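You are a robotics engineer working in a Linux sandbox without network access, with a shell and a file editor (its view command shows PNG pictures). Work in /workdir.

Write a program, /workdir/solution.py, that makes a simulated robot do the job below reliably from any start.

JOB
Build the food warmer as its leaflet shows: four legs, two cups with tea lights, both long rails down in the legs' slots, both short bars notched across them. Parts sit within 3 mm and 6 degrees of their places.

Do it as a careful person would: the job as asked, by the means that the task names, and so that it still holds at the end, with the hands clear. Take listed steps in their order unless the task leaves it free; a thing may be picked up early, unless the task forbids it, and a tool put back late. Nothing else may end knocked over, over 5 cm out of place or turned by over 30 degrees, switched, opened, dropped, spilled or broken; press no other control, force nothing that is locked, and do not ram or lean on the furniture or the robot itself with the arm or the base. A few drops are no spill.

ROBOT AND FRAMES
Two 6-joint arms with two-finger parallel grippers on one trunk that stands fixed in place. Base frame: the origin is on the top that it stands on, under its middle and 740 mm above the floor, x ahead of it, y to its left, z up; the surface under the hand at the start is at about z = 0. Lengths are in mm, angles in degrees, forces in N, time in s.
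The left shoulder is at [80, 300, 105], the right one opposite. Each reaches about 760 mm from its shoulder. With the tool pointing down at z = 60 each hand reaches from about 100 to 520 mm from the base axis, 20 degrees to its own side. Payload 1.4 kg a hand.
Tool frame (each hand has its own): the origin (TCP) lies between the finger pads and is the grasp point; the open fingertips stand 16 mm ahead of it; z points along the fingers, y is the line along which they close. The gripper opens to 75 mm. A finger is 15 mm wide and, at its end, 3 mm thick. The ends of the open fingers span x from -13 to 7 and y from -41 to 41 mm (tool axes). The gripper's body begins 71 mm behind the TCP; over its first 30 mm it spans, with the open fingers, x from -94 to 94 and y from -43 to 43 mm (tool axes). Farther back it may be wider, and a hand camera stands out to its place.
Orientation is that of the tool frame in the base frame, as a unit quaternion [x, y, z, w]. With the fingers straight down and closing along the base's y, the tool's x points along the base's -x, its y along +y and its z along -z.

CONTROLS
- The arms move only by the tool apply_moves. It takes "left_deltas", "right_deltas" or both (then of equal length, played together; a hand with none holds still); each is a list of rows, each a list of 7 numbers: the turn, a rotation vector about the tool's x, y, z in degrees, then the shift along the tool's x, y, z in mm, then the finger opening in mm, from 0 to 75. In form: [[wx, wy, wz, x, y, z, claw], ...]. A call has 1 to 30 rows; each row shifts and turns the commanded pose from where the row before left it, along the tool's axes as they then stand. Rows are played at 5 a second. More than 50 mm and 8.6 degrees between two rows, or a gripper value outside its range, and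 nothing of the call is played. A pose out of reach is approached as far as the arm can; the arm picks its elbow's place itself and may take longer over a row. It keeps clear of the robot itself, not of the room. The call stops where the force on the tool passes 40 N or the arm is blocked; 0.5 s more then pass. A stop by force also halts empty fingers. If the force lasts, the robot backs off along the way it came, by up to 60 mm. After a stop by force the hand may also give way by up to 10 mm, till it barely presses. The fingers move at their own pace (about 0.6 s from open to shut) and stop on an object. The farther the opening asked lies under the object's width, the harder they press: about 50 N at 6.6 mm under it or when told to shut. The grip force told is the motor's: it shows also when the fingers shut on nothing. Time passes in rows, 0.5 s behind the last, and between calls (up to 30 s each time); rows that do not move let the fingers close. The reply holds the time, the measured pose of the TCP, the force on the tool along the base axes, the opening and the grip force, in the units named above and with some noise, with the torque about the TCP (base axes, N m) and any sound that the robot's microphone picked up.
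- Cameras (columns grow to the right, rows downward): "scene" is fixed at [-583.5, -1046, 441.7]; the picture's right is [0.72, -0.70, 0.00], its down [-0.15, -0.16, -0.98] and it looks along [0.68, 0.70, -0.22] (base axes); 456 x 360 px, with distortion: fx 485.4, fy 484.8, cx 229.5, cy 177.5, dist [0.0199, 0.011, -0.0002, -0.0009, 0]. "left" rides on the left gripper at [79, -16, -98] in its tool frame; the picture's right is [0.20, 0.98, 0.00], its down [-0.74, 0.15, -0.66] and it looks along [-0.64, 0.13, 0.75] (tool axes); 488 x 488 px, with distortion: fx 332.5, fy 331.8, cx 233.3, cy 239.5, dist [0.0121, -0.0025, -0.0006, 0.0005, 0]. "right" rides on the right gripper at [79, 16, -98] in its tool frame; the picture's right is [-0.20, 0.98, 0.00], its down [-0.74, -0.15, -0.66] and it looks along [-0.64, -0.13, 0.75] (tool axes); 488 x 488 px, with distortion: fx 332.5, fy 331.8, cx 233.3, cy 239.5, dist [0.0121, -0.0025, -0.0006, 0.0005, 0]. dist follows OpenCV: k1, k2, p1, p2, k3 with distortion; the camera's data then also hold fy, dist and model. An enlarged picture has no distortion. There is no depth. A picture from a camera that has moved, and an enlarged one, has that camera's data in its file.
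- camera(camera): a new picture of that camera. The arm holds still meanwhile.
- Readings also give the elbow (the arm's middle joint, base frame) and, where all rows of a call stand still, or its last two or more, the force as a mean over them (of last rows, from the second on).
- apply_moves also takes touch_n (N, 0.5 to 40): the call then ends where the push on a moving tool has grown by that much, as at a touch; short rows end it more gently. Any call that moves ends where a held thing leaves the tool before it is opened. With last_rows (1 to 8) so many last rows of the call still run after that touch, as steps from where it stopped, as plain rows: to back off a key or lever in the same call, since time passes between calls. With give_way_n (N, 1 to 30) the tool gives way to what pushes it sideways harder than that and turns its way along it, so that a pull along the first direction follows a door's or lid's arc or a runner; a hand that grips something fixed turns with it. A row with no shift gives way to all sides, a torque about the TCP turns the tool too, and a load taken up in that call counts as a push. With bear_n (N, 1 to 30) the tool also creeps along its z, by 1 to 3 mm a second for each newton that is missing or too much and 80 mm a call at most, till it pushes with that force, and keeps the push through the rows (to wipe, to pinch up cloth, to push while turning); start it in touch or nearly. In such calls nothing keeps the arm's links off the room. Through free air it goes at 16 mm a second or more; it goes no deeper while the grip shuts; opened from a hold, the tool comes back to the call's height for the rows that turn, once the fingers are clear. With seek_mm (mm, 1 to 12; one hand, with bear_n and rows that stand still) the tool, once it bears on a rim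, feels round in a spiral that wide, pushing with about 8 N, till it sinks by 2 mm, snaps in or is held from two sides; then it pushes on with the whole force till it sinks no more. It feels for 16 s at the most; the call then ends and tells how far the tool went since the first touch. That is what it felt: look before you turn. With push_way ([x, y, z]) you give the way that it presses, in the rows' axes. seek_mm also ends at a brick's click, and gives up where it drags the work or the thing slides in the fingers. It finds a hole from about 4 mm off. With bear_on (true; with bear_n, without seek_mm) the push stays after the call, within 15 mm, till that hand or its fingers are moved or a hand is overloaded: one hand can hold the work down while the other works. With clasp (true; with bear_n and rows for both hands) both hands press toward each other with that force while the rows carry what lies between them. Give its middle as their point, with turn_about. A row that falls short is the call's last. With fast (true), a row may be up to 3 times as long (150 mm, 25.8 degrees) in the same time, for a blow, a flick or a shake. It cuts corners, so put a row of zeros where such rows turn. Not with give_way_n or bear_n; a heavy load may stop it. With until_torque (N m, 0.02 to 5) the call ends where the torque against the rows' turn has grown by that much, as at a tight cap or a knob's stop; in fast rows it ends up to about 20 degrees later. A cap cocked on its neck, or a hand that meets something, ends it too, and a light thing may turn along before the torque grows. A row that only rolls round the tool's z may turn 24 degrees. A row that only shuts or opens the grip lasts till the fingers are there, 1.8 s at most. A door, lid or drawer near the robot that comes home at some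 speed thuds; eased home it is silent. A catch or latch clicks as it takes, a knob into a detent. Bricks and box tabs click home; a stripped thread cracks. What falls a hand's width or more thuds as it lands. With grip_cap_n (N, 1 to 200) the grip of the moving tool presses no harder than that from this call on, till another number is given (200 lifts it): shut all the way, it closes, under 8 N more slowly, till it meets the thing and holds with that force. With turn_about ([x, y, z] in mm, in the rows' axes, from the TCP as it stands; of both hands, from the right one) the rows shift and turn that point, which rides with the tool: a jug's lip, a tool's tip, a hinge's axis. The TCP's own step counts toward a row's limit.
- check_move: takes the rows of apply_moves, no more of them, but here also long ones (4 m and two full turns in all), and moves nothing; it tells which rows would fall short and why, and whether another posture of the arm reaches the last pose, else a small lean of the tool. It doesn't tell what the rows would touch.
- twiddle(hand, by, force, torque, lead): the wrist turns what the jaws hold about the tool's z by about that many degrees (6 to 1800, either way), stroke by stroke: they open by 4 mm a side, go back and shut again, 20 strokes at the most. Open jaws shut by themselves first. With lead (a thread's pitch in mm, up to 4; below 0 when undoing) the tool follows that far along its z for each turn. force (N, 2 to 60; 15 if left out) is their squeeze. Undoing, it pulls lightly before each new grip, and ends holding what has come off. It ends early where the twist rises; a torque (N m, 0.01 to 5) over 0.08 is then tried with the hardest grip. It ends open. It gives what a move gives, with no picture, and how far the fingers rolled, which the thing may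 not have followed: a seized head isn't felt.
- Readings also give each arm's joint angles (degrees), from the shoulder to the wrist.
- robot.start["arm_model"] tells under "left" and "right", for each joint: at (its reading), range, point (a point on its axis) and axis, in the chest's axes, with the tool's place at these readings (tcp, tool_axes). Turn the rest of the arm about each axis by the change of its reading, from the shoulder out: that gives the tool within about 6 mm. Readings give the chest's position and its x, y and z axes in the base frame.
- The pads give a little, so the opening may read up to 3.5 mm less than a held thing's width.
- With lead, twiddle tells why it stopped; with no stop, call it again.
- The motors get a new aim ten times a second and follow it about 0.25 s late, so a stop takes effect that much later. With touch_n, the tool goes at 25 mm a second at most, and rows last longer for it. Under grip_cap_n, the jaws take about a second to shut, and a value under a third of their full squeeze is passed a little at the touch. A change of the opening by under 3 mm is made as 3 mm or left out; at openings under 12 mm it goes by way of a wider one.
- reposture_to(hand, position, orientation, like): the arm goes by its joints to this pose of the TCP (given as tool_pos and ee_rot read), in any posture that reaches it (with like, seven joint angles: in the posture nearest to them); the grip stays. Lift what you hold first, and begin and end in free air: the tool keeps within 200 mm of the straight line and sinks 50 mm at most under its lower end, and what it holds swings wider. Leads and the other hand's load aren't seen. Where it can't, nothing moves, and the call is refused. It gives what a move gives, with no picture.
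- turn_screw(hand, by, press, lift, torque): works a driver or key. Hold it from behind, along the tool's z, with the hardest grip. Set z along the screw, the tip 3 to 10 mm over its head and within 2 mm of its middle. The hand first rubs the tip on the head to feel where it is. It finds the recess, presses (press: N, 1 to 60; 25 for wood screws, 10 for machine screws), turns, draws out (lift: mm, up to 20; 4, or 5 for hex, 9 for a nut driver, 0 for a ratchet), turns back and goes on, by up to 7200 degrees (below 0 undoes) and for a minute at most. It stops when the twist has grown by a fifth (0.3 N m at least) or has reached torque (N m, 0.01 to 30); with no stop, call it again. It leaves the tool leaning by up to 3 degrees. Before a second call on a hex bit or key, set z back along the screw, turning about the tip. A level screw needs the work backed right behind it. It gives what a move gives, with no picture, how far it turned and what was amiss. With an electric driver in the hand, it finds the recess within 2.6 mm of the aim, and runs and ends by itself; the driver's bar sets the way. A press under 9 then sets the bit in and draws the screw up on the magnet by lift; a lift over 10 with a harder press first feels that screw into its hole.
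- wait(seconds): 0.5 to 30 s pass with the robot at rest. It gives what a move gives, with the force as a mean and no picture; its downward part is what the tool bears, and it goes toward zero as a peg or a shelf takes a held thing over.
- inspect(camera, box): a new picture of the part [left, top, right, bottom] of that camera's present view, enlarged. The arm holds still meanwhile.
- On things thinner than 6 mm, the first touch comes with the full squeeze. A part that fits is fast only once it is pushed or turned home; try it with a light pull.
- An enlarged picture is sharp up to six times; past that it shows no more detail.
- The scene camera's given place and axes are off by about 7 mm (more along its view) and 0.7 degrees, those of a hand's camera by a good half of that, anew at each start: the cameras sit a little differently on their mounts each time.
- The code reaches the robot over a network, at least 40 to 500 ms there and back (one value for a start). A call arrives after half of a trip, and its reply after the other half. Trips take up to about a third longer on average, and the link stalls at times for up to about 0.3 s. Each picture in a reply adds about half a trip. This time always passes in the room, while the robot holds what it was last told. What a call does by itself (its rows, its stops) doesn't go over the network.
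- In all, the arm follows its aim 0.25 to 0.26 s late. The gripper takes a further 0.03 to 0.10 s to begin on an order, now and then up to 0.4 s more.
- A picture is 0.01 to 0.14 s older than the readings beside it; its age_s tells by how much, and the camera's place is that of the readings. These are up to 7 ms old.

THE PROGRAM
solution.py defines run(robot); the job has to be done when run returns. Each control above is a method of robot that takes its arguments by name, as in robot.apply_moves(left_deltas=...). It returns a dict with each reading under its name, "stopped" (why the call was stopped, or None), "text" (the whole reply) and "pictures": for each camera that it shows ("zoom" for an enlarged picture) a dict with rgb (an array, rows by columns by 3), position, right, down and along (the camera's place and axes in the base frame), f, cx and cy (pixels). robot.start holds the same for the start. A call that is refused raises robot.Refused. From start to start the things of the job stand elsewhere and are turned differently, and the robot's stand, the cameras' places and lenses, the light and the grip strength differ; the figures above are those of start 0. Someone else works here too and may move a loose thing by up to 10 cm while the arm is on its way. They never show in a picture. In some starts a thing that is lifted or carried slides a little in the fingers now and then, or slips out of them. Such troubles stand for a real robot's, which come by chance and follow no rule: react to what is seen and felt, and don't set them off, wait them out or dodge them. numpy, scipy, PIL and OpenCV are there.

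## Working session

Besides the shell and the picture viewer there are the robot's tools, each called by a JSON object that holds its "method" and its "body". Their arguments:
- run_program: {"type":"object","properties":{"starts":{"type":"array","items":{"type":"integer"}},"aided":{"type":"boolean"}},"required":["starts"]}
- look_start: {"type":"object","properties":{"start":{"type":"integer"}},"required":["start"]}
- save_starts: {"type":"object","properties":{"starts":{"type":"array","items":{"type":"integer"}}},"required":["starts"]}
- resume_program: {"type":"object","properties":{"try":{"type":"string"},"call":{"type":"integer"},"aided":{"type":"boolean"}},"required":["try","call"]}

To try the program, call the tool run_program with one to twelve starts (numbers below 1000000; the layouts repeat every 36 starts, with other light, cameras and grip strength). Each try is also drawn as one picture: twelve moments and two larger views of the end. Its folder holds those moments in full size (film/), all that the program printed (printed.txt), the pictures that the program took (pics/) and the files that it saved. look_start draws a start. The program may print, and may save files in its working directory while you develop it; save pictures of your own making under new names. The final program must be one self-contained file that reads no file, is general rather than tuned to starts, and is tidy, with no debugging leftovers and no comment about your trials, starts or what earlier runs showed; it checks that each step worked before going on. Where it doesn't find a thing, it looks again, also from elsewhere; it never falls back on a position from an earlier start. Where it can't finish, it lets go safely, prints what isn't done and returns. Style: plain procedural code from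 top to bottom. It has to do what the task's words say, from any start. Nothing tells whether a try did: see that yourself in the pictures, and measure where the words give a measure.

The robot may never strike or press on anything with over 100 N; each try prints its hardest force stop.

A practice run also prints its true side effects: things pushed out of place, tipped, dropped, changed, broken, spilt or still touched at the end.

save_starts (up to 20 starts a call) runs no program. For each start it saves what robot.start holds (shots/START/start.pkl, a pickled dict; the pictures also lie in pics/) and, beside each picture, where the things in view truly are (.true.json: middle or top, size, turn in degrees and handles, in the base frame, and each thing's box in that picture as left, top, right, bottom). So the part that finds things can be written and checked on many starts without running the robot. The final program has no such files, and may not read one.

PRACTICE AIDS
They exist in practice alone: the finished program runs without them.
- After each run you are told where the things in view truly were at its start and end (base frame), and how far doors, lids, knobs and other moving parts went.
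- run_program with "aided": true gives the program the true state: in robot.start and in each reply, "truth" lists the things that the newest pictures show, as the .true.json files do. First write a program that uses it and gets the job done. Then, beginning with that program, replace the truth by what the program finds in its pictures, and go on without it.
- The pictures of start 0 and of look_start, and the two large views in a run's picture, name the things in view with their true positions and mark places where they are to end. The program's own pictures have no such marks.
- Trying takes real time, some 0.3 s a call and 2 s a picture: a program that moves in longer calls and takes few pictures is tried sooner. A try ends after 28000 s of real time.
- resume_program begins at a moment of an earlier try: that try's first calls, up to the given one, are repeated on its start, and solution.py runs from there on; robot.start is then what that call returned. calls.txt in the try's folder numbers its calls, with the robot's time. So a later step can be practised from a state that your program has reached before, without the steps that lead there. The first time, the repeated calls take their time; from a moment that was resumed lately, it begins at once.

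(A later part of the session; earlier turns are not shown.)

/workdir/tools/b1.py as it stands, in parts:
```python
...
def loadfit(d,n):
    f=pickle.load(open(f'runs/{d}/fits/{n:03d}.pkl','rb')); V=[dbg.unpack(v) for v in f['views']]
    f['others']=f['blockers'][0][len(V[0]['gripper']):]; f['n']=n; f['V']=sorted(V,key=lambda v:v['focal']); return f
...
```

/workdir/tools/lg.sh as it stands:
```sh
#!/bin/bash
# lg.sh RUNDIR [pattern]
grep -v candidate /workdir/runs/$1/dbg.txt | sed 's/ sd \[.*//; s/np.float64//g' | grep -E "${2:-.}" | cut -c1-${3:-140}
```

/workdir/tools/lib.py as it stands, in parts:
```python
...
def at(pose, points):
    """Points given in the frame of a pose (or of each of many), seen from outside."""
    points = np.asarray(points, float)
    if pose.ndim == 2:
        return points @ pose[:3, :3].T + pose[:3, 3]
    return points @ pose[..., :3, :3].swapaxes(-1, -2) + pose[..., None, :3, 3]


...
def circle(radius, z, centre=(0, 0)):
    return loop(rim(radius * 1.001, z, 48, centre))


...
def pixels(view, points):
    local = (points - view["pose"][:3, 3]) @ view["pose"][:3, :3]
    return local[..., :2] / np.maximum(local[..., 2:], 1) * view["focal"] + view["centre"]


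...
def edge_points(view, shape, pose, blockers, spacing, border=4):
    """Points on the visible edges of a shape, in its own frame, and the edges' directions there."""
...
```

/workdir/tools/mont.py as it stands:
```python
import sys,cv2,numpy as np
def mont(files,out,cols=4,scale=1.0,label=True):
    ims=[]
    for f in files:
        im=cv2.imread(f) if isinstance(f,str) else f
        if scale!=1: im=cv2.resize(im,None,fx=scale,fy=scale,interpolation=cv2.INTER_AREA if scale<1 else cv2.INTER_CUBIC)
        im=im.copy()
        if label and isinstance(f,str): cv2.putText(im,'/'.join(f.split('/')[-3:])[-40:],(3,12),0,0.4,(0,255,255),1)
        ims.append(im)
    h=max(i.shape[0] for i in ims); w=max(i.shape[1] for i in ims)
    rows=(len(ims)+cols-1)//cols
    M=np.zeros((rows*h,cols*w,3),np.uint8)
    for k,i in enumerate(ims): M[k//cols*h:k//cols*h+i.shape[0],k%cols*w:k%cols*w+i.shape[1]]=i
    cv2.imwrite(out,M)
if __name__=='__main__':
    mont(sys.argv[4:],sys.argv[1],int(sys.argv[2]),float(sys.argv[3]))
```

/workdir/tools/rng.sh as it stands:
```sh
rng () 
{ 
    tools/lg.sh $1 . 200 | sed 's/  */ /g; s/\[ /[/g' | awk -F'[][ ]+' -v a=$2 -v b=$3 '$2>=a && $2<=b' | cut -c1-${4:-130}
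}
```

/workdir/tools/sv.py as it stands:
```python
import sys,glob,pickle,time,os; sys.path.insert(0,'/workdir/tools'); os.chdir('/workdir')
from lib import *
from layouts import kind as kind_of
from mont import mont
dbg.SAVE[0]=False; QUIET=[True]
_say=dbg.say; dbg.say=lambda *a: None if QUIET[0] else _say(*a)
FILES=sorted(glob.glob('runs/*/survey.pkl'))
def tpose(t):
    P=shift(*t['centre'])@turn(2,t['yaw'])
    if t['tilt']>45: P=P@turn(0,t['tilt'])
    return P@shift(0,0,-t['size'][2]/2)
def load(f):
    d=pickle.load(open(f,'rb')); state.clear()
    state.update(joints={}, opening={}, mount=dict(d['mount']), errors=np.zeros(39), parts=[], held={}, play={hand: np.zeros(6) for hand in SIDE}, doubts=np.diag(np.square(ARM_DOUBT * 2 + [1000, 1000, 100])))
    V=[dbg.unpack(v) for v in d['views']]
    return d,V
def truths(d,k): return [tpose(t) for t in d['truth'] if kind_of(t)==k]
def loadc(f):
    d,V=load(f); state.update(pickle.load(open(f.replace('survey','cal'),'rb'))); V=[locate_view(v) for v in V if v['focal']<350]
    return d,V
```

```bash
cd /workdir; tools/lg.sh 024_start1 "TROUBLE|CHECK|PASSED|SLID|BLOCKED|DRAG|jobs|detours" 170 | head -90; ls runs/024_start1 | head -20
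```

```text
[ 83  295s] jobs cup [('left', 0, (4.4)), ('left', 1, (4.2))]
[110  352s] PASSED cup 6.10 height 0.69 [ 0.07  0.37  0.69  0.5  -0.02 -2.22]
[116  361s] CHECK cup 0.74 [ 0.42  0.03  0.75  0.03 -0.13  0.  ] free 0.74 [ 0.32  0.09  0.85  0.07 -0.07  0.  ]
[116  361s] jobs cup [('left', 1, (4.2))]
[147  409s] PASSED cup 6.10 height 0.53 [ 0.5   0.06  0.53 -0.02  0.04  0.39]
[153  420s] CHECK cup 0.78 [ 0.67 -1.06  0.1   0.09 -0.19  0.  ] free 0.79 [  0.69  -1.05   0.08   0.22  -0.18 -44.6 ]
[153  420s] jobs light [('left', 2, (5.7)), ('left', 3, (5.5))]
[177  464s] PASSED light 15 height 1.08 [-0.65  0.19  1.08 -0.09  0.31 -0.03]
[183  476s] CHECK light 0.76 [ 1.12 -0.3   0.35  0.31  0.16 -0.  ] free 0.76 [  0.96  -0.21   0.48   0.34   0.39 -29.55]
[183  476s] jobs light [('left', 3, (5.5))]
[208  516s] PASSED light 15 height 2.57 [ 0.35  0.25  2.57  0.09  0.59 -0.31]
[214  524s] CHECK light 0.78 [ 1.43 -1.46  0.17  0.31 -0.09 -0.  ] free 0.78 [  1.39  -1.39   0.23   0.41   0.08 -45.25]
[214  524s] jobs leg [('left', 4, (2.3)), ('left', 5, (2.2)), ('left', 6, (2.2)), ('left', 7, (3.3))]
[261  607s] PASSED leg 22 height 19.29 [ 3.14  0.35 19.15  0.08 -1.19  0.2 ]
[285  653s] PASSED leg 22 height 20.60 [ 0.89  0.37 20.51  0.41 -0.7   0.06]
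[328  723s] PASSED leg 22 height 21.40 [-0.33  0.29 21.32  0.29 -0.67 -0.05]
[357  764s] PASSED leg 22 height 22.11 [-0.68  0.02 22.06  0.32 -0.43 -0.12]
[358  767s] TROUBLE a leg does not go in
[362  771s] TROUBLE the base is no longer where it was
[374  801s] TROUBLE the base is no longer where it was
[389  836s] jobs leg [('left', 4, (2.4)), ('left', 5, (2.2)), ('left', 6, (2.3)), ('left', 7, (3.9))]
[437  907s] PASSED leg 22 height 15.00 [ 3.49  0.73 14.86  0.33 -1.08  0.85]
[465  945s] PASSED leg 22 height 18.92 [ 3.22  0.32 18.84 -0.31 -0.63  0.08]
[496  990s] PASSED leg 22 height 1.91 [-1.42  0.14  1.62 -0.38  2.35  0.48]
[502  998s] CHECK leg 0.59 [ 0.59  0.43 -0.07  0.5   0.02  0.04] free 0.60 [ 0.86  0.54 -0.17  0.58 -0.04 -0.09]
[502  998s] jobs leg [('left', 4, (4.5)), ('left', 5, (2.7)), ('left', 6, (2.5))]
[505 1003s] jobs leg [('left', 4, (4.8)), ('left', 5, (2.4)), ('left', 6, (2.4))]
[555 1066s] PASSED leg 22 height 0.49 [ 1.13 -0.36  0.47 -0.25 -0.15  0.07]
[561 1077s] CHECK leg 0.68 [ 0.23  0.01 -0.21  0.51  0.09  1.19] free 0.70 [ 0.74  0.05 -0.93  0.5   0.29  1.08]
[561 1077s] jobs leg [('left', 5, (2.6)), ('left', 6, (2.5))]
[581 1110s] SLID leg 0.58 [ 2.1   0.46 -0.93 -1.2   0.24 -1.71]
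[585 1120s] SLID leg 0.59 [ 1.68  0.51 -0.48 -1.14  0.6  -1.42]
[591 1131s] SLID leg 0.55 [ 2.23  0.32 -1.06  0.73  0.2   1.09]
[595 1139s] SLID leg 0.64 [0.99 0.65 0.12 1.39 0.55 2.  ]
[595 1140s] TROUBLE a leg does not go in
[599 1148s] SLID leg 0.62 [ 2.54  0.47 -1.42 -1.01  0.09 -1.2 ]
[603 1158s] SLID leg 0.63 [ 1.25  0.65 -0.06  1.35  0.75  1.88]
[612 1174s] SLID leg 0.62 [ 0.3   0.59  0.55 -1.3  -0.13 -1.33]
[619 1187s] SLID leg 0.61 [ 0.18  0.57  0.65 -1.39 -0.16 -1.31]
[629 1205s] SLID leg 0.61 [ 1.38  0.66 -0.13  1.22  0.82  1.86]
[629 1205s] TROUBLE a leg does not go in
[637 1221s] SLID leg 0.72 [-0.5   1.59  1.2  -0.48 -0.42 -2.19]
[644 1232s] SLID leg 0.58 [ 1.56  0.53 -0.39 -1.31  0.59 -1.23]
[653 1248s] SLID leg 0.61 [ 0.14  0.61  0.65 -1.33 -0.25 -0.91]
[659 1261s] SLID leg 0.60 [ 2.23  0.52 -1.08 -1.34  0.2  -1.14]
[668 1280s] SLID leg 0.72 [-0.56  1.62  1.23 -0.63 -0.53 -2.2 ]
[668 1280s] PASSED leg 22 height 4.68 [-0.84  4.41  4.58  1.06 -0.76  1.42]
[674 1291s] CHECK leg 0.62 [ 0.24 -0.97 -0.02 -0.12 -0.21  0.94] free 0.70 [   0.56   -3.82   -0.33    0.67   -2.86 -179.42]
[677 1295s] CHECK leg 0.68 [-0.41 -1.08 -0.03  0.14  0.28 -0.66] free 0.69 [ -0.58  -3.05  -0.39   0.6    1.36 179.48]
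[680 1301s] CHECK leg 0.63 [-0.13 -0.61 -0.03  0.17  0.17 -0.44] free 0.63 [  0.64  -3.72  -0.8   -0.34   2.14 179.23]
[680 1301s] jobs leg [('left', 6, (3.8))]
[683 1306s] jobs leg [('left', 6, (5.9))]
[721 1365s] PASSED leg 22 height -0.69 [ 1.83  0.1  -0.7   0.15 -0.1  -0.12]
[727 1376s] CHECK leg 0.56 [ 0.12  0.72 -0.38  0.16 -0.06  1.42] free 0.64 [ 2.15  0.69 -1.9   0.02 -0.2   1.43]
[730 1381s] CHECK leg 0.70 [-0.43 -0.32  0.15  0.18  0.09  0.05] free 0.71 [-0.54  0.56  0.47  0.51  0.16  0.04]
[733 1385s] CHECK leg 0.67 [-0.33 -0.03  0.21 -0.05 -0.15  0.49] free 0.70 [-0.43  0.4   0.82 -0.33 -0.22  0.58]
[733 1385s] jobs rail [('left', 8, (1.8)), ('left', 9, (2.2))]
[746 1409s] TROUBLE the left arm did not get through: it fell short
[747 1414s] TROUBLE the left arm did not get through: it fell short
[768 1444s] PASSED rail 14 height -1.87 [ 0.98 -0.51 -2.04 -0.31  0.11  0.05]
[774 1452s] CHECK rail 0.66 [-0.57 -0.5  -0.32  0.15 -0.04  0.22] free 0.74 [ 3.35 -0.18 -3.63 -0.27 -1.3   0.06]
[777 1458s] CHECK rail 0.80 [-0.27 -0.25 -0.02 -1.57 -0.01 -0.03] free 0.80 [-0.27 -0.38 -0.18 -1.5   0.14 -0.17]
[781 1466s] CHECK rail 0.70 [-0.63 -0.12  0.12 -1.79 -0.04 -0.14] free 0.71 [-0.63  0.07  0.39 -1.92 -0.07 -0.12]
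[781 1466s] jobs rail [('right', 8, (5.4))]
[788 1497s] jobs rail []
[788 1500s] detours [('right', (10.6)), ('right', (9.0)), ('right', (9.6)), ('right', (9.9)), ('right', (9.3)), ('right', (10.9)), ('right', (10.7)), ('right', (9.0)), ('
[815 1569s] SLID rail 0.60 [-9.82 -0.06  7.1  -0.16  1.1   0.23]
[836 1610s] SLID rail 0.62 [-2.01  0.76  3.11  0.89 -0.81  0.99]
[840 1618s] SLID rail 0.60 [ 1.59  1.01  2.61  0.88 -0.06  0.81]
[845 1627s] SLID rail 0.58 [-2.7   0.86  3.85  0.85 -0.32  0.86]
[849 1635s] SLID rail 0.58 [-3.21  0.66  3.14  0.72 -1.29  1.15]
[869 1670s] SLID rail 0.61 [-0.57  0.93  3.54  0.36  1.72  0.85]
[869 1670s] PASSED rail 14 height 5.45 [-0.76 -0.56  2.25 -0.45  2.04  0.79]
[876 1683s] SLID rail 0.62 [-2.43  0.67  3.08  0.28  0.47  1.1 ]
[881 1693s] SLID rail 0.61 [-1.    0.94  3.64  0.43  1.84  0.71]
[886 1703s] SLID rail 0.61 [3.39 0.95 1.55 0.38 1.48 0.84]
[890 1711s] BLOCKED left
[892 1715s] SLID rail 0.60 [3.4  0.98 1.71 0.43 1.37 0.88]
[899 1730s] SLID rail 0.61 [2.58 0.91 1.64 0.4  2.37 1.  ]
[899 1730s] PASSED rail 4 height 3.56 [-3.97 -1.34  1.59 -0.24  1.26 -0.66]
[904 1745s] BLOCKED left
[906 1749s] SLID rail 0.61 [2.95 0.9  1.28 0.44 2.24 1.04]
[910 1763s] BLOCKED left
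[912 1768s] SLID rail 0.60 [4.66 0.89 0.43 0.4  2.15 1.07]
[916 1777s] BLOCKED left
[918 1781s] SLID rail 0.61 [ 7.46  1.07 -0.15  0.5   2.79  0.86]
[922 1789s] BLOCKED left
[924 1793s] SLID rail 0.62 [ 8.59  1.04 -0.9   0.47  2.77  0.92]
[924 1793s] TROUBLE a rail does not go in
[941 1815s] SLID rail 0.61 [12.73  1.18 -2.54  0.59  2.21  0.94]
calls.txt
ck
dbg.txt
film
film.png
fits
log.pkl
looked_0371.pkl
looked_0383.pkl
pics
printed.txt
solution.py
surveyed.pkl
```

```bash
cd /workdir; cat tools/dbg.py; cat tools/gm.py; cat exp/plain.py exp/res.py exp/drops.py
```

```text
import numpy as np, cv2, pickle, os, time
np.set_printoptions(precision=2,suppress=True,linewidth=170)
G={}; LOG=[]; N=[0]; T0=time.time(); CALLS=[0]; SAVE=[True]
def attach(g): G.clear(); G['g']=g
def say(*a):
    s=' '.join(('%.2f'%x if isinstance(x,(float,np.floating)) else str(x)) for x in a)
    if SAVE[0]:
        with open('dbg.txt','a') as f: f.write('[%3d %4.0fs] %s\n'%(CALLS[0],time.time()-T0,s))
    else: print(s)
def noted(r):
    st=G['g']['state']
    if 'aim' in st:
        LOG.append(dict(call=CALLS[0],aim={k:np.array(v) for k,v in st['aim'].items()},q=dict(st['joints']),r={k:v for k,v in r.items() if k not in('pictures','arm_model','truth')}))
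def overlay(v,shape,pose,bl,im=None,col=(0,255,0),step=5):
    g=G['g']
    if im is None: im=v['rgb'][:,:,::-1].copy()
    P,D=g['edge_points'](v,shape,pose,bl,step)
    for u in g['pixels'](v,g['at'](pose,P)): cv2.circle(im,(int(u[0]*16),int(u[1]*16)),8,col,-1,cv2.LINE_AA,4)
    return im
def fitted(views,shape,res,blockers,guess,cov=None):
    g=G['g']; N[0]+=1; kind=([k for k,s in g['SHAPES'].items() if s is shape]+['warmer' if len(shape[0])>100 else 'fingers'])[0]
    say('fit',N[0],kind,'share',res[2],'off',g['untwist'](np.linalg.inv(guess)@res[0]),'sd',np.sqrt(np.diag(res[1])))
    if not SAVE[0]: return
    os.makedirs('fits',exist_ok=True)
    for i,(v,b) in enumerate(zip(views,blockers)):
        im=overlay(v,shape,res[0],b); cv2.putText(im,'%d %s %.2f'%(N[0],kind,res[2]),(4,482),0,0.5,(0,255,255),1)
        cv2.imwrite('fits/%03d_%d_%s.jpg'%(N[0],i,kind),im,[1,88])
    pickle.dump(dict(views=[pack(v) for v in views],kind=kind,shape=shape,res=res,blockers=blockers,guess=guess,cov=cov),open('fits/%03d.pkl'%N[0],'wb'))
def pack(v):
    d={k:x for k,x in v.items() if k not in('image','maps','rgb','labels')}; d['png']=cv2.imencode('.png',v['rgb'])[1]; return d
def unpack(d):
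    v=dict(d); v['rgb']=cv2.imdecode(d['png'],1); return v
class Wrap:
    def __init__(s,r): s.r=r; s.start=r.start; s.Refused=r.Refused; s.truth=r.start.get('truth'); seen_truth(s.truth)
    def __getattr__(s,k):
        f=getattr(s.r,k)
        def call(**kw):
            CALLS[0]+=1
            r=forced(f,kw) if k=='apply_moves' and HAZARD[0] else f(**kw)
            if 'truth' in r and r.get('pictures'): s.truth=r['truth']; seen_truth(s.truth)
            return r
        return call
def save(): pickle.dump(dict(log=LOG,led=LED),open('log.pkl','wb'))

LED=[]; TRUTH=[]
def led(hand,path,moving,way,free):
    st=G['g']['state']; LED.append(dict(call=CALLS[0],hand=hand,start=path[0],end=path[-1],n=len(path),moving=moving,way=way,free=free,aim=st['aim'][hand],q=st['joints'][hand],play=st['play'][hand],sag=st['sag'][hand],drag=st['drag'][hand]))
def kind_of(t): return t['name'].split()[-1] if 'rack' not in t['name'] else t['name']
NOW=[]
def seen_truth(T):
    NOW[:]=NOW[-12:]+[T or []]
    for t in T or []:
        TRUTH[:]=[o for o in TRUTH if not(o['name']==t['name'] and np.linalg.norm(np.subtract(o['centre'],t['centre']))<3)]+[t]
def off(kind,P):
    g=G['g']; T=[t for t in TRUTH if kind_of(t)==kind]; m=g['middle'](kind,P)
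    if not T: return '%s %s y%.0f t%.0f'%(kind,m.round(),g['yaw_of'](P),g['tilt_of'](P))
    t=min(T,key=lambda t:np.linalg.norm(m-t['centre']))
    return '%s(%.0f,%.0f) e%s y%.0f t%.0f'%(kind,*m[:2],(m-t['centre']).round(),0 if kind in('cup','light') else (g['yaw_of'](P)-t['yaw']+90)%180-90,g['tilt_of'](P))
def parts():
    g=G['g']; say('PARTS',*[off(p['kind'],g['pose_of'](p)) for p in g['state']['parts']],'base',g['state']['errors'][36:])
def keep(views):
    st=G['g']['state']; say('fixtures',*[np.linalg.inv(b[0])[:3,3] for b in st['fixtures']]); say('errors',st['errors'][:18],st['errors'][18:36])
    if SAVE[0]: pickle.dump(dict(views=[pack(v) for v in views],truth=TRUTH,state={k:v for k,v in st.items() if k not in('robot','reply')}),open('surveyed.pkl','wb'))
def checkpoint():
    st=G['g']['state']
    if not SAVE[0]: return
    os.makedirs('ck',exist_ok=True); say('CK',CALLS[0],'placed',len(G['g']['on_warmer']()),'held',[(h,p['kind']) for h,p in st['held'].items()])
    pickle.dump(dict(state={k:v for k,v in st.items() if k!='robot'},truth=TRUTH,calls=CALLS[0],n=N[0]),open('ck/%04d.pkl'%CALLS[0],'wb'))
def restore(robot,f):
    d=pickle.load(open(f,'rb')); st=G['g']['state']; st.clear(); st.update(d['state'],robot=robot); st.setdefault('given_up',[]); TRUTH[:]=d['truth']; CALLS[0]=d['calls']; N[0]=d['n']
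def looked(kind,views):
    st=G['g']['state']
    if SAVE[0]: pickle.dump(dict(kind=kind,views=[pack(v) for v in views],truth=NOW,state={k:v for k,v in st.items() if k not in('robot','reply')}),open('looked_%04d.pkl'%CALLS[0],'wb'))

HAZARD=[0]; RNG=[None]; DROPS=[0]
def forced(f,kw):
    """practice only: lets a held part go in the middle of a move"""
    st=G['g']['state']
    if RNG[0] is None: RNG[0]=np.random.default_rng(int(abs(st['given_mount']['left'][0,3]+st['errors'][36])*1e4)+CALLS[0])
    for hand,part in st['held'].items():
        rows=kw.get(hand+'_deltas')
        if rows and rows[0][6]==0 and part.get('dropped',0)<1 and DROPS[0]<HAZARD[1]:
            for i,row in enumerate(rows):
                if RNG[0].random()<HAZARD[0]*(0.001+0.0004*np.linalg.norm(row[3:6])):
                    rows=[list(x) for x in rows[:i+2]]; w=min(part['width']+10,75)
                    for x in rows[i:]: x[6]=w
                    rows=(rows+[[0]*6+[w]]+[[0]*7]*4)[-30:] if len(rows)<=25 else None
                    if rows is None: break
                    r=dict(f(**{hand+'_deltas':rows})); r['stopped']='FORCED the held thing left the tool'; DROPS[0]+=1
                    say('DROP',part['kind'],hand,G['g']['pose_of'](part)[:3,3],r[hand+'_tool_pos'])
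                    return r
    return f(**kw)
import sys,glob,cv2; sys.path.insert(0,'/workdir/tools')
from mont import mont
ims=[]; d=None
for a in sys.argv[2:]:
    if '_' in a: d=a; continue
    n,_,i=a.partition('.'); ims+=[cv2.imread(f) for f in sorted(glob.glob('/workdir/runs/%s/fits/%03d_%s_*.jpg'%(d,int(n),i or '*')))]
mont(ims,'/workdir/pics/m.png',int(sys.argv[1]))

PATIENCE = 14


def run(robot):
    import glob, os
    best = []
    for f in glob.glob("/workdir/runs/*/ck/*.pkl"):
        n = int(os.path.basename(f)[:4]); d = os.path.dirname(os.path.dirname(f))
        if os.path.exists(d + "/calls.txt"):
            t = [float(l.split()[1]) for l in open(d + "/calls.txt") if l.split()[0] == str(n)]
            if t: best.append((round(abs(t[0] - robot.start["time"]), 1), -os.path.getmtime(f), f))
    print(min(best))
    dbg.restore(robot, min(best)[2])
    work()

PATIENCE = 16
dbg.HAZARD[:] = 1, 4
```

```bash
cd /workdir; source tools/rng.sh; rng 024_start1 214 362 150 | grep -v "CK" | head -120
```

```text
[214 523s] fit 261 warmer share 0.60 off [0.01 0.43 1.02 -0.38 0.08 -0.01]
[214 523s] fit 262 light share 0.78 off [0.76 -0.4 0.17 0.31 -0.09 -0. ]
[214 524s] fit 263 light share 0.78 off [-0.4 0.52 -1.86 0.27 -0.06 -0. ]
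[214 524s] jobs leg [('left', 4, (2.3)), ('left', 5, (2.2)), ('left', 6, (2.2)), ('left', 7, (3.3))]
[214 524s] travel left gap 30 2 1 2 [-20.69 -5.7 29.81 20.76 3.29 -3.84]
[218 530s] fit 264 leg share 0.62 off [3.38 -0.2 0.9 1.14 -0.5 -0.15]
[219 532s] fit 265 leg share 0.63 off [-0.77 -0.27 0.6 -0.43 -0.43 0.27]
[219 532s] sight 0.63 leg(474,157) e[-0. 0. -0.] y0 t1
[221 535s] fit 266 leg share 0.74 off [1. 1.08 -0.56 0.12 0.35 1.62]
[222 536s] fit 267 leg share 0.67 off [-3.18 -0.08 0.1 -0.17 0.63 0.33]
[222 536s] sight 0.67 leg(473,159) e[-1. 2. -1.] y2 t0
[223 538s] settle 1 [0.14 0.09 0.18 -0.19 0.09 -0.09]
[224 540s] settle 0 [0.39 -0. 0.81 -0.11 -0.02 -0.05]
[225 542s] gripped leg 17.80
[226 546s] travel left gap 23.10 1 1 0 [-44.38 51.75 -64.2 65.49 26.71 -32.38]
[230 553s] fit 268 leg share 0.71 off [0.97 1.09 -1.56 -0.24 0.78 1.91]
[230 553s] fit 269 warmer share 0.64 off [-0.65 0.82 0.12 0.08 0.07 0.15]
[234 562s] settle 3 [0.15 0.02 0.15 -0.03 0.01 -0.01]
[236 565s] settle 2 [0.02 0.13 -0.75 -0.07 0.07 -0.05]
[238 567s] fit 270 leg share 0.72 off [0.89 1.22 0.12 -0.14 -0.74 1.76]
[238 567s] fit 271 warmer share 0.66 off [0.04 -0.53 1.9 -0.31 -0.49 -0.2 ]
[238 567s] hover [3.28 1.5 -0.19 0.23 -0.37 0.15]
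[243 575s] settle 5 [-0.55 0.39 -0.71 -0.25 0.1 0.34]
[245 577s] fit 272 leg share 0.72 off [-0.72 1.17 -0.12 -0.14 0.65 1.73]
[245 578s] fit 273 warmer share 0.68 off [-0.19 0.14 0.87 -0.02 -0.34 -0.04]
[245 578s] hover [-0.52 -0.81 1.31 0.18 0.3 -0.4 ]
[250 586s] settle 5 [0.41 0.37 0.64 -0.09 -0.31 0.32]
[252 588s] fit 274 leg share 0.71 off [0.31 1.22 0.11 -0.11 -0.51 1.79]
[252 589s] fit 275 warmer share 0.66 off [-0.09 0.13 0.69 -0.09 -0.35 -0.22]
[252 590s] hover [0.81 -0.52 -0.35 0.12 0.01 -0.2 ]
[253 592s] stroke [0.11 0.06 23.56 0.08 -0.12 -0.36]
[254 594s] stroke [0.03 0.18 19.48 0.43 0.27 -0.35]
[255 596s] down 1 [2.86 0.37 19. -0.21 -1.04 0.1 ]
[256 598s] down 2 [2.31 1.4 18.17 -0.15 -0.63 0.08]
[257 600s] down 3 [1.94 -0.79 16.59 -0.18 -1.05 0.01]
[258 603s] down 4 [2.63 0.1 16.05 -0.21 -1.07 0.12]
[259 604s] down 5 [2.17 -0.95 17.12 -0.11 -0.79 0.21]
[261 607s] fit 276 leg share 0.73 off [-0.26 1.29 -0.03 -0.03 0.17 1.76]
[261 607s] fit 277 warmer share 0.68 off [-1.53 -1.2 -0.69 -0.19 0.23 -0.17]
[261 607s] PASSED leg 22 height 19.29 [3.14 0.35 19.15 0.08 -1.19 0.2 ]
[265 615s] settle 2 [-0.14 0.22 -0.31 -0.08 -0.01 0.12]
[271 624s] settle 6 [0.59 0.01 0.55 -0. -0.07 -0.12]
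[273 626s] fit 278 leg share 0.71 off [0.3 1.32 0.02 -0. -0.14 1.73]
[273 627s] fit 279 warmer share 0.66 off [-0.41 0.19 -0.4 -0.04 -0.15 -0.02]
[273 627s] hover [-0.9 -2.09 -0.97 -0.15 0.19 0.1 ]
[275 631s] settle 2 [-0.49 -0.12 0.21 0.04 -0.07 -0.29]
[277 633s] fit 280 leg share 0.70 off [0.04 1.36 0.04 0.05 -0.09 1.67]
[277 634s] fit 281 warmer share 0.68 off [0.18 0.2 0.67 -0.04 -0.32 -0.02]
[277 634s] hover [0.35 0.13 -0.81 -0.06 0.06 0.27]
[278 636s] stroke [0.03 0.61 18.66 0.19 0.32 0.49]
[279 639s] down 1 [0.64 0.5 20.01 -0.4 -0.58 0.26]
[280 642s] down 2 [0.79 0.99 18.41 0.04 -0.48 -0.21]
[281 644s] down 3 [0. -0.71 17.73 0.44 -1.02 -0.2 ]
[282 648s] down 4 [0.46 -0.07 17.57 0.42 -1.04 -0.12]
[283 650s] down 5 [0.87 0.01 18.43 0.33 -0.82 -0.01]
[285 652s] fit 282 leg share 0.73 off [-0.51 1.37 -0.1 0.08 0.47 1.71]
[285 652s] fit 283 warmer share 0.68 off [-0.13 -0.5 -0.82 -0.2 0.07 -0.04]
[285 653s] PASSED leg 22 height 20.60 [0.89 0.37 20.51 0.41 -0.7 0.06]
[294 668s] settle 8 [-0.05 -0.13 0.32 -0.02 0.08 -0.17]
[296 670s] fit 284 leg share 0.71 off [0.16 1.4 0.05 0.1 -0.18 1.74]
[296 670s] fit 285 warmer share 0.67 off [0.58 0.14 0.92 -0.05 -0.35 0.03]
[296 670s] hover [1.24 -1.62 -1.08 -0.23 -0.12 0.17]
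[309 690s] settle 13 [-0.56 -0.04 0.1 -0.31 0.11 0.9 ]
[311 692s] fit 286 leg share 0.71 off [0.49 1.44 0.06 0.12 -0.32 1.68]
[311 693s] fit 287 warmer share 0.69 off [0.96 -0.21 0.74 -0.02 -0.4 0.01]
[311 693s] hover [1.95 -0.02 0.33 0.26 -0.28 -0.93]
[313 697s] settle 2 [-0.29 0.24 0.06 -0.02 0.19 0.66]
[315 699s] fit 288 leg share 0.70 off [-0.1 1.44 0.02 0.16 -0.04 1.66]
[315 699s] fit 289 warmer share 0.69 off [0.26 0.14 0.63 0.01 -0.3 0.02]
[315 699s] hover [1.71 -1.08 0.4 0.02 -0.27 -0.66]
[317 702s] settle 2 [-0.2 0.86 -0.11 0.06 0.13 0.54]
[319 706s] fit 290 leg share 0.71 off [-0.36 1.41 -0.06 0.12 0.3 1.73]
[319 707s] fit 291 warmer share 0.69 off [-0.23 0.06 0.37 -0.01 -0.17 -0. ]
[319 707s] hover [0.16 -0.58 0.33 -0.05 0. -0.49]
[320 709s] stroke [-0.8 0.49 20.01 0.12 0.22 -0.83]
[321 710s] stroke [-1.02 0.7 19.33 0.16 0.27 -0.83]
[322 712s] down 1 [0.43 1.52 19.58 1.07 -1.04 0.27]
[323 714s] down 2 [0.07 1.05 18.75 0.94 -0.98 0.17]
[324 717s] down 3 [-0.21 0.74 21.21 -0.08 -1.07 -0.07]
[325 719s] down 4 [-0.37 0.71 19.77 0.04 -0.82 0.01]
[326 721s] down 5 [-0.38 0.4 19.55 0.19 -0.56 -0.01]
[328 723s] fit 292 leg share 0.73 off [-0.07 1.44 -0.03 0.15 0.07 1.7 ]
[328 723s] fit 293 warmer share 0.68 off [-0.28 -0.28 -1.13 -0.17 0.03 0. ]
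[328 723s] PASSED leg 22 height 21.40 [-0.33 0.29 21.32 0.29 -0.67 -0.05]
[342 742s] settle 13 [0.39 -0.66 -0.01 0.5 0.12 -0.81]
[344 744s] fit 294 leg share 0.70 off [0.29 1.48 0.07 0.19 -0.21 1.67]
[344 744s] fit 295 warmer share 0.68 off [-0.42 0.06 -0.23 0.05 -0.16 -0.11]
[344 744s] hover [1.29 0.18 -0.21 -0.67 -0.2 0.87]
[346 747s] settle 2 [0.43 0.38 0.64 0.42 0.04 -0.2 ]
[348 750s] fit 296 leg share 0.71 off [0.29 1.48 0. 0.18 -0.2 1.68]
[348 750s] fit 297 warmer share 0.68 off [-0.29 0. -0.23 0.04 -0.12 -0.07]
[348 750s] hover [-0.04 -0.99 -0.42 -0.45 -0.18 0.16]
[349 752s] stroke [-0.54 -0.74 21.61 -0.63 -0.23 0.23]
[350 753s] stroke [-0.7 -0.59 21.31 -0.6 -0.19 0.23]
[351 755s] down 1 [0.44 1.25 20.88 0.39 -0.78 -0.02]
[352 757s] down 2 [0.3 0.82 20.82 0.31 -0.73 -0.09]
[353 759s] down 3 [0.11 1. 20.31 0.33 -0.71 -0.09]
[354 761s] down 4 [0.08 1.03 20.24 0.31 -0.73 -0.09]
[355 762s] down 5 [0.27 0.77 20.61 0.24 -0.77 -0.05]
[357 764s] fit 298 leg share 0.73 off [-0.73 1.45 -0.07 0.17 0.44 1.71]
[357 764s] fit 299 warmer share 0.65 off [0.07 0.19 -1.05 -0.1 -0.04 0.02]
[357 764s] PASSED leg 22 height 22.11 [-0.68 0.02 22.06 0.32 -0.43 -0.12]
[358 767s] TROUBLE a leg does not go in
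[358 767s] travel left gap 30 3 1 0 [-44.11 48.22 -56.92 60.12 25.57 -30.38]
[362 771s] fit 300 leg share 0.73 off [0.7 1.5 0.03 0.2 -0.18 1.69]
[362 771s] fit 301 warmer share 0.00 off [-0. 0. 0. 0. 0. 0.]
[362 771s] fit 302 warmer share 0.00 off [-0. 0. 0. 0. 0. 0.]
[362 771s] TROUBLE the base is no longer where it was
[362 771s] travel left gap 30 0 1 0 [-16.7 27.77 -23.18 77.81 -31.43 -73.76]
```

```bash
cd /workdir; source tools/rng.sh; tools/lg.sh 024_start1 "fingers|errors" 250; for s in 0 3 7 10; do tools/lg.sh 022_start$s "fingers" 150; done;  for s in 2 4 5 6 8 9 11 12 13 14 15; do tools/lg.sh 024_start$s "fingers" 150; done; python tools/gm.py 3 024_start1 274 275 288 289
```

```text
[ 52   79s] fit 1 fingers share 0.74 off [ 8.57 -3.52 -2.83 -0.52  0.53 -0.76]
[ 52   80s] fit 2 fingers share 0.77 off [ 5.12  2.53  0.41  0.02  0.36 -0.06]
[ 83  294s] errors [ 1.61  0.1  -2.11  0.22 -0.5   0.    0.11  0.49 -0.24  1.31  0.4  -1.57 -1.    0.23 -0.27 -0.25 -0.17 -0.04] [-0.57 -0.84  0.28 -0.05 -0.89  0.    0.54  0.72  0.42 -1.3  -0.26 -4.8  -0.54 -0.1  -0.22 -0.09 -0.19 -0.08]
[ 52   57s] fit 1 fingers share 0.76 off [-4.8   4.    1.47  0.25 -0.3   0.01]
[ 52   58s] fit 2 fingers share 0.73 off [ 0.    1.12 -5.24 -0.14  0.08 -0.16]
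[ 52   65s] fit 1 fingers share 0.80 off [-1.51  1.17 -1.59 -0.3  -0.27  0.29]
[ 52   67s] fit 2 fingers share 0.73 off [-3.23 -3.59  5.23  0.11 -0.14 -0.33]
[ 52   68s] fit 1 fingers share 0.82 off [ 3.63 -1.26  0.4   0.26  0.12  0.58]
[ 52   70s] fit 2 fingers share 0.75 off [-1.79  4.68  1.53  0.02 -0.06 -0.95]
[ 52   61s] fit 1 fingers share 0.78 off [-4.06  0.99  3.34  0.63 -0.15  0.58]
[ 52   62s] fit 2 fingers share 0.72 off [ 3.85  1.83 -7.55  0.49 -0.09  1.04]
[ 52   85s] fit 1 fingers share 0.77 off [-3.86 -2.25  0.18 -0.26 -0.11  0.26]
[ 52   86s] fit 2 fingers share 0.75 off [-0.81 -0.59  0.42 -0.21  0.28 -0.49]
[ 52   83s] fit 1 fingers share 0.82 off [ 3.46 -2.12  5.14  0.36  0.17  0.21]
[ 52   84s] fit 2 fingers share 0.75 off [-3.82 -1.01  4.42  0.03 -0.01 -0.01]
[ 52   86s] fit 1 fingers share 0.82 off [-2.22  2.61  1.71  0.32 -0.    0.3 ]
[ 52   90s] fit 2 fingers share 0.76 off [-3.49 -0.2   0.9   0.11 -0.37 -0.15]
[ 52   91s] fit 1 fingers share 0.83 off [-1.9   1.91  0.74 -0.09 -0.26  0.26]
[ 52   92s] fit 2 fingers share 0.75 off [-5.41 -4.05  3.11  0.4  -0.03 -0.1 ]
[541 1114s] TROUBLE the fingers missed a rail
[ 52   92s] fit 1 fingers share 0.78 off [ 0.59 -3.43  1.59  0.68  0.25  0.39]
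[ 52   96s] fit 2 fingers share 0.78 off [-2.02 -0.05 -1.88 -0.02 -0.46  0.01]
[ 52   86s] fit 1 fingers share 0.79 off [ 2.18 -1.97 -3.88 -0.46 -0.29 -0.85]
[ 52   87s] fit 2 fingers share 0.76 off [-0.55  1.48  4.35  0.08 -0.23  0.02]
[483 1035s] TROUBLE the fingers missed a rail
[510 1074s] TROUBLE the fingers missed a rail
[ 52   87s] fit 1 fingers share 0.80 off [-5.65  0.96  4.05  0.18  0.17  0.27]
[ 52   92s] fit 2 fingers share 0.80 off [ 2.28  1.85  1.97 -0.3  -0.27  0.02]
[ 52   84s] fit 1 fingers share 0.72 off [ 1.25  0.57 -0.48  0.02 -0.22 -0.15]
[ 52   86s] fit 2 fingers share 0.80 off [-0.45 -0.28 -0.76 -0.21 -0.01 -0.04]
[ 52   81s] fit 1 fingers share 0.81 off [ 0.83  1.78 -4.87  0.03 -0.23 -0.01]
[ 52   82s] fit 2 fingers share 0.79 off [ 3.7   2.67 -3.   -0.09  0.28  0.12]
[ 52   97s] fit 1 fingers share 0.78 off [-1.82  1.18  4.02 -0.14 -0.34  0.17]
[ 52   98s] fit 2 fingers share 0.73 off [-0.83 -1.48 -3.7  -0.23 -0.15  0.02]
[ 52   89s] fit 1 fingers share 0.78 off [-5.44 -5.98  1.86  0.6   0.21  0.27]
[ 52   90s] fit 2 fingers share 0.75 off [ 1.31  3.26  0.72 -0.16 -0.14 -0.27]
```

View /workdir/pics/m.png

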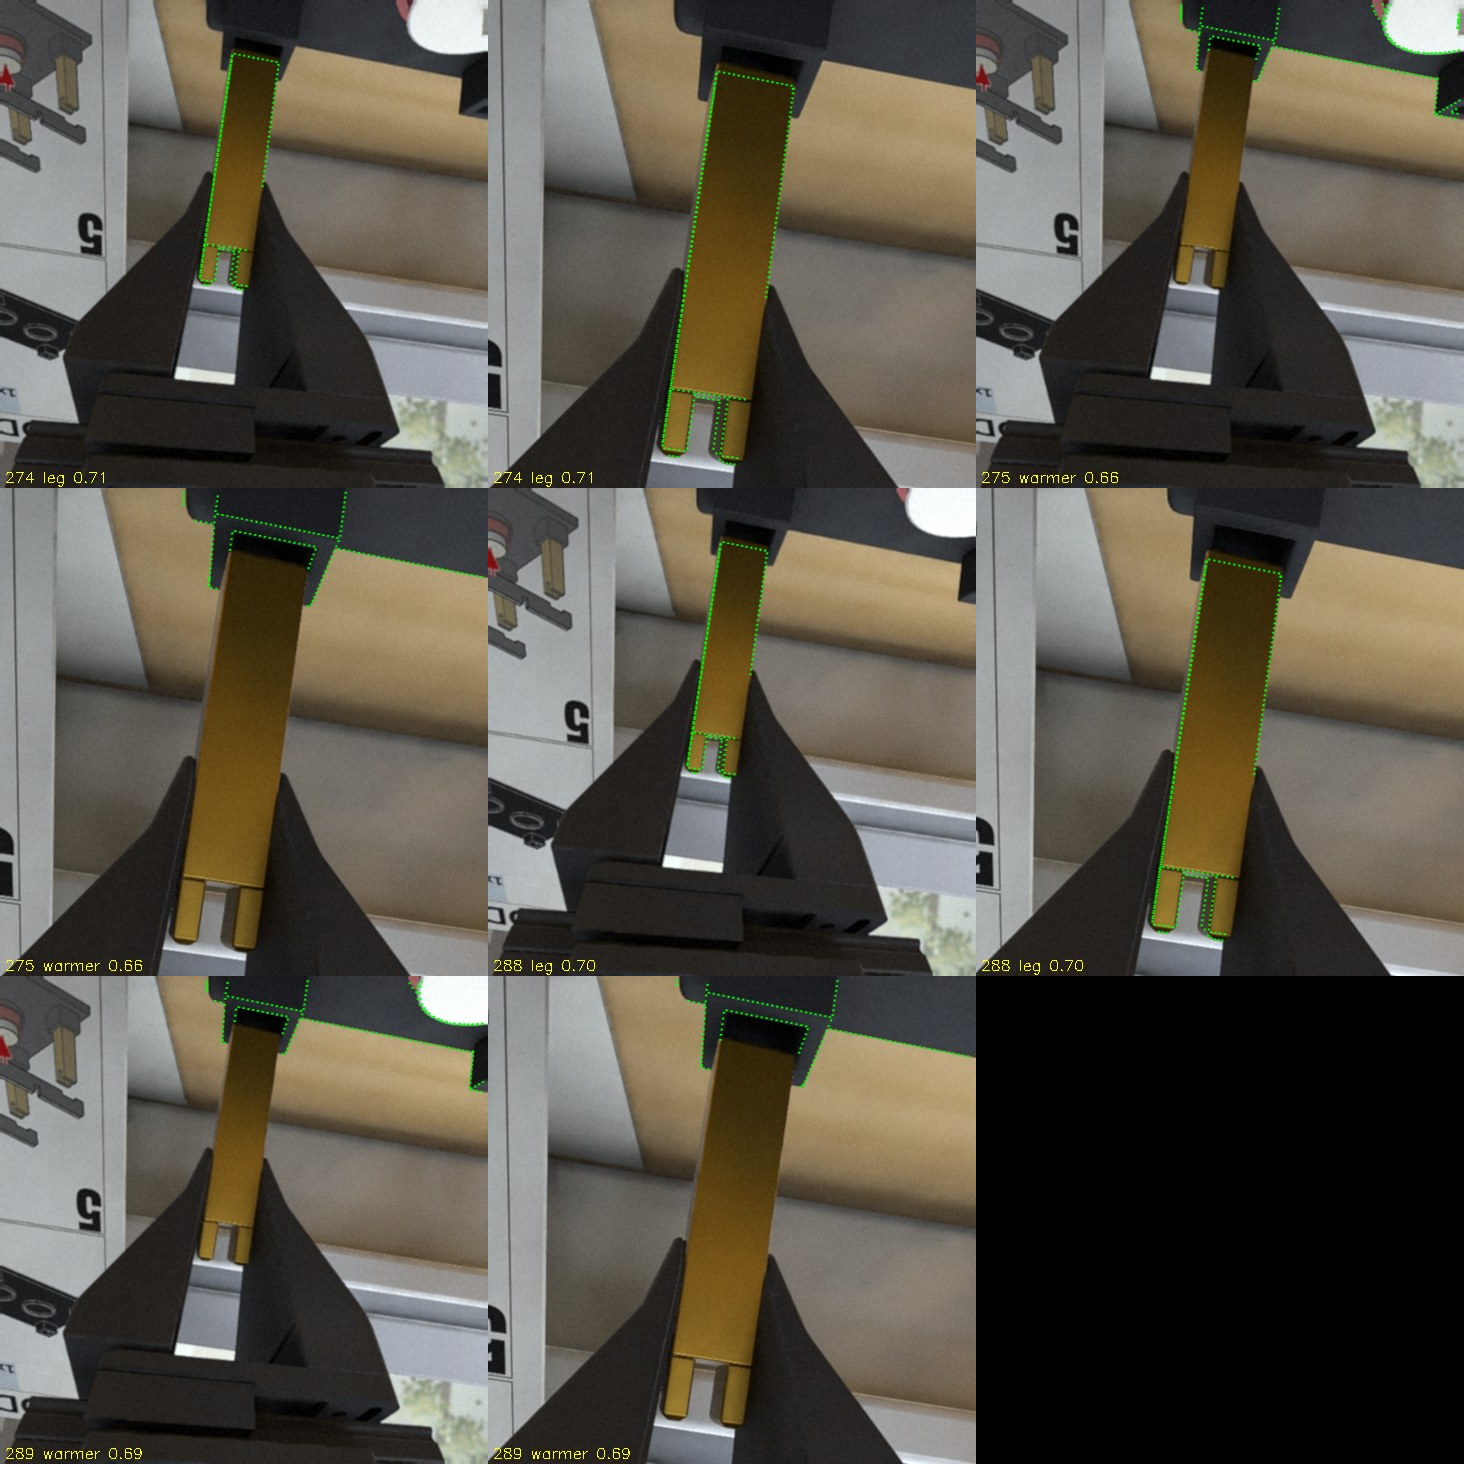

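```bash
cd /workdir; cat tools/b1.py; cat > tools/t1.py <<'E'
import sys; sys.path.insert(0,'/workdir/tools')
from b1 import *
import dbg
d=loadfit('024_start1',274) if True else None
print(d.keys())
v=d['views'][1]
im=cv2.resize(v['rgb'][:,:,::-1],None,fx=3,fy=3,interpolation=cv2.INTER_CUBIC)
im=np.clip((im/255.)**0.7*255*1.2,0,255).astype(np.uint8)
P,D=edge_points(v,d['shape'],d['res'][0],d['blockers'][1],4)
for u in pixels(v,at(d['res'][0],P)): cv2.circle(im,(int((u[0]*3+1)*16),int((u[1]*3+1)*16)),12,(0,255,0),-1,cv2.LINE_AA,4)
cv2.imwrite('/workdir/pics/m.png',np.hstack([im[100:700,500:1000],im[860:1460,380:880]]))
print('eye in leg frame',at(inv(d['res'][0]),v['pose'][:3,3]), 'guess', at(inv(d['guess']),v['pose'][:3,3]))
E
python tools/t1.py
```

```text
from sv import *
import re
def loadfit(d,n):
    f=pickle.load(open(f'runs/{d}/fits/{n:03d}.pkl','rb')); V=[dbg.unpack(v) for v in f['views']]
    f['others']=f['blockers'][0][len(V[0]['gripper']):]; f['n']=n; f['V']=sorted(V,key=lambda v:v['focal']); return f
if __name__=='__main__':
  for d in ['021_start0','021_start7','021_start10','021_start3']:
    for l in open(f'runs/{d}/dbg.txt'):
        m=re.search(r'fit (\d+) warmer share (\S+)',l)
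        if m and float(m[2])<0.5:
            f=loadfit(d,int(m[1])); t=time.time()
            cov=doubt((3,3,2,.6,.6,.6),inv(f['guess'])@f['V'][0]['tool'])
            P,_,sh=fit(f['V'],f['shape'],[f['guess']],cov,f['others'])
            print(d,m[1],len(f['V']),m[2],'%.2f'%sh,untwist(inv(f['guess']@twist(np.zeros(6)))@P),untwist(inv(f['V'][0]['tool'])@P@inv(f['guess'])@f['V'][0]['tool']),'%.1fs'%(time.time()-t))
dict_keys(['views', 'kind', 'shape', 'res', 'blockers', 'guess', 'cov', 'others', 'n', 'V'])Traceback (most recent call last):
  File "/workdir/tools/t1.py", line 7, in <module>
    im=cv2.resize(v['rgb'][:,:,::-1],None,fx=3,fy=3,interpolation=cv2.INTER_CUBIC)
                  ~^^^^^^^
KeyError: 'rgb'
```

View /workdir/pics/m.png

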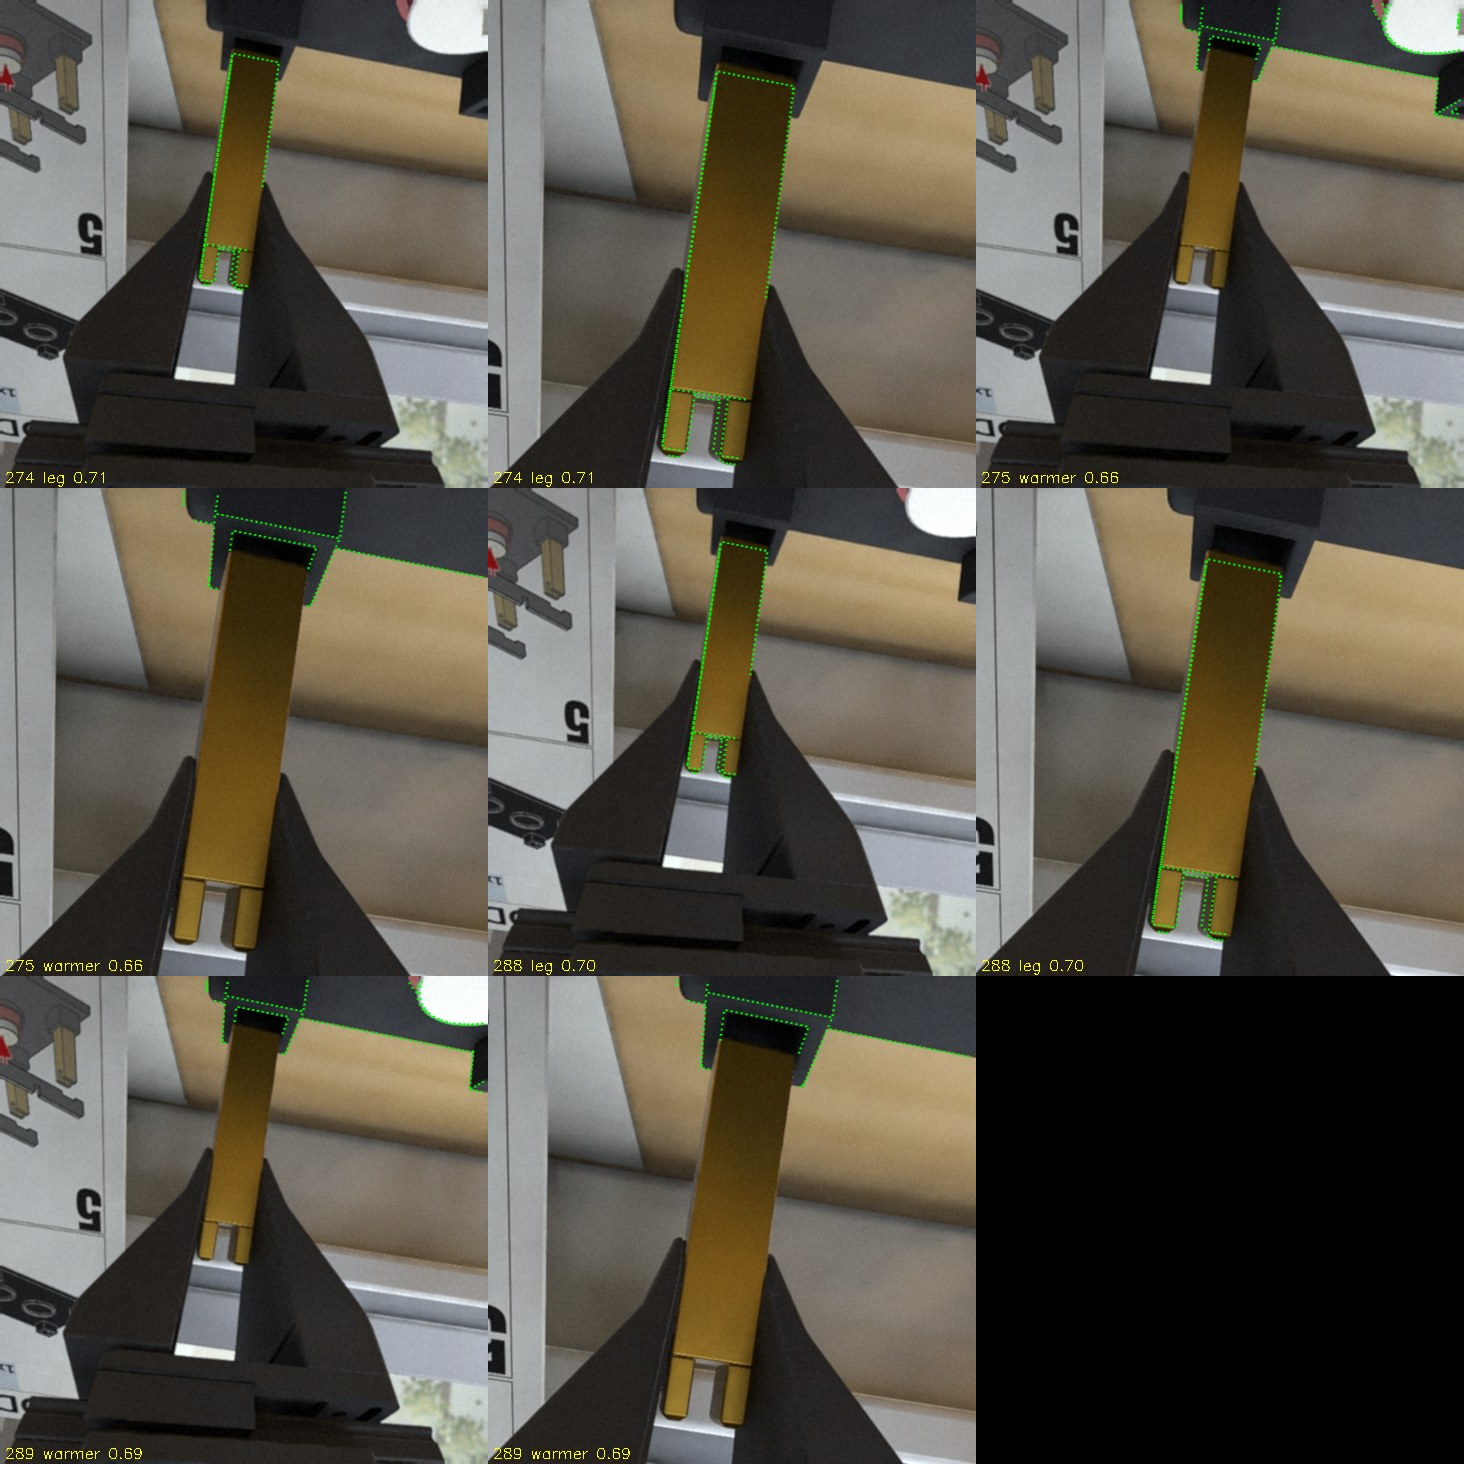

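```bash
cd /workdir; sed -i "s/d\['views'\]\[1\]/d['V'][1]/" tools/t1.py; python tools/t1.py && cp pics/m.png pics/m2.png
```

```text
dict_keys(['views', 'kind', 'shape', 'res', 'blockers', 'guess', 'cov', 'others', 'n', 'V'])
eye in leg frame [-126.8    -9.1    80.91] guess [-126.87  -11.68   79.91]
```

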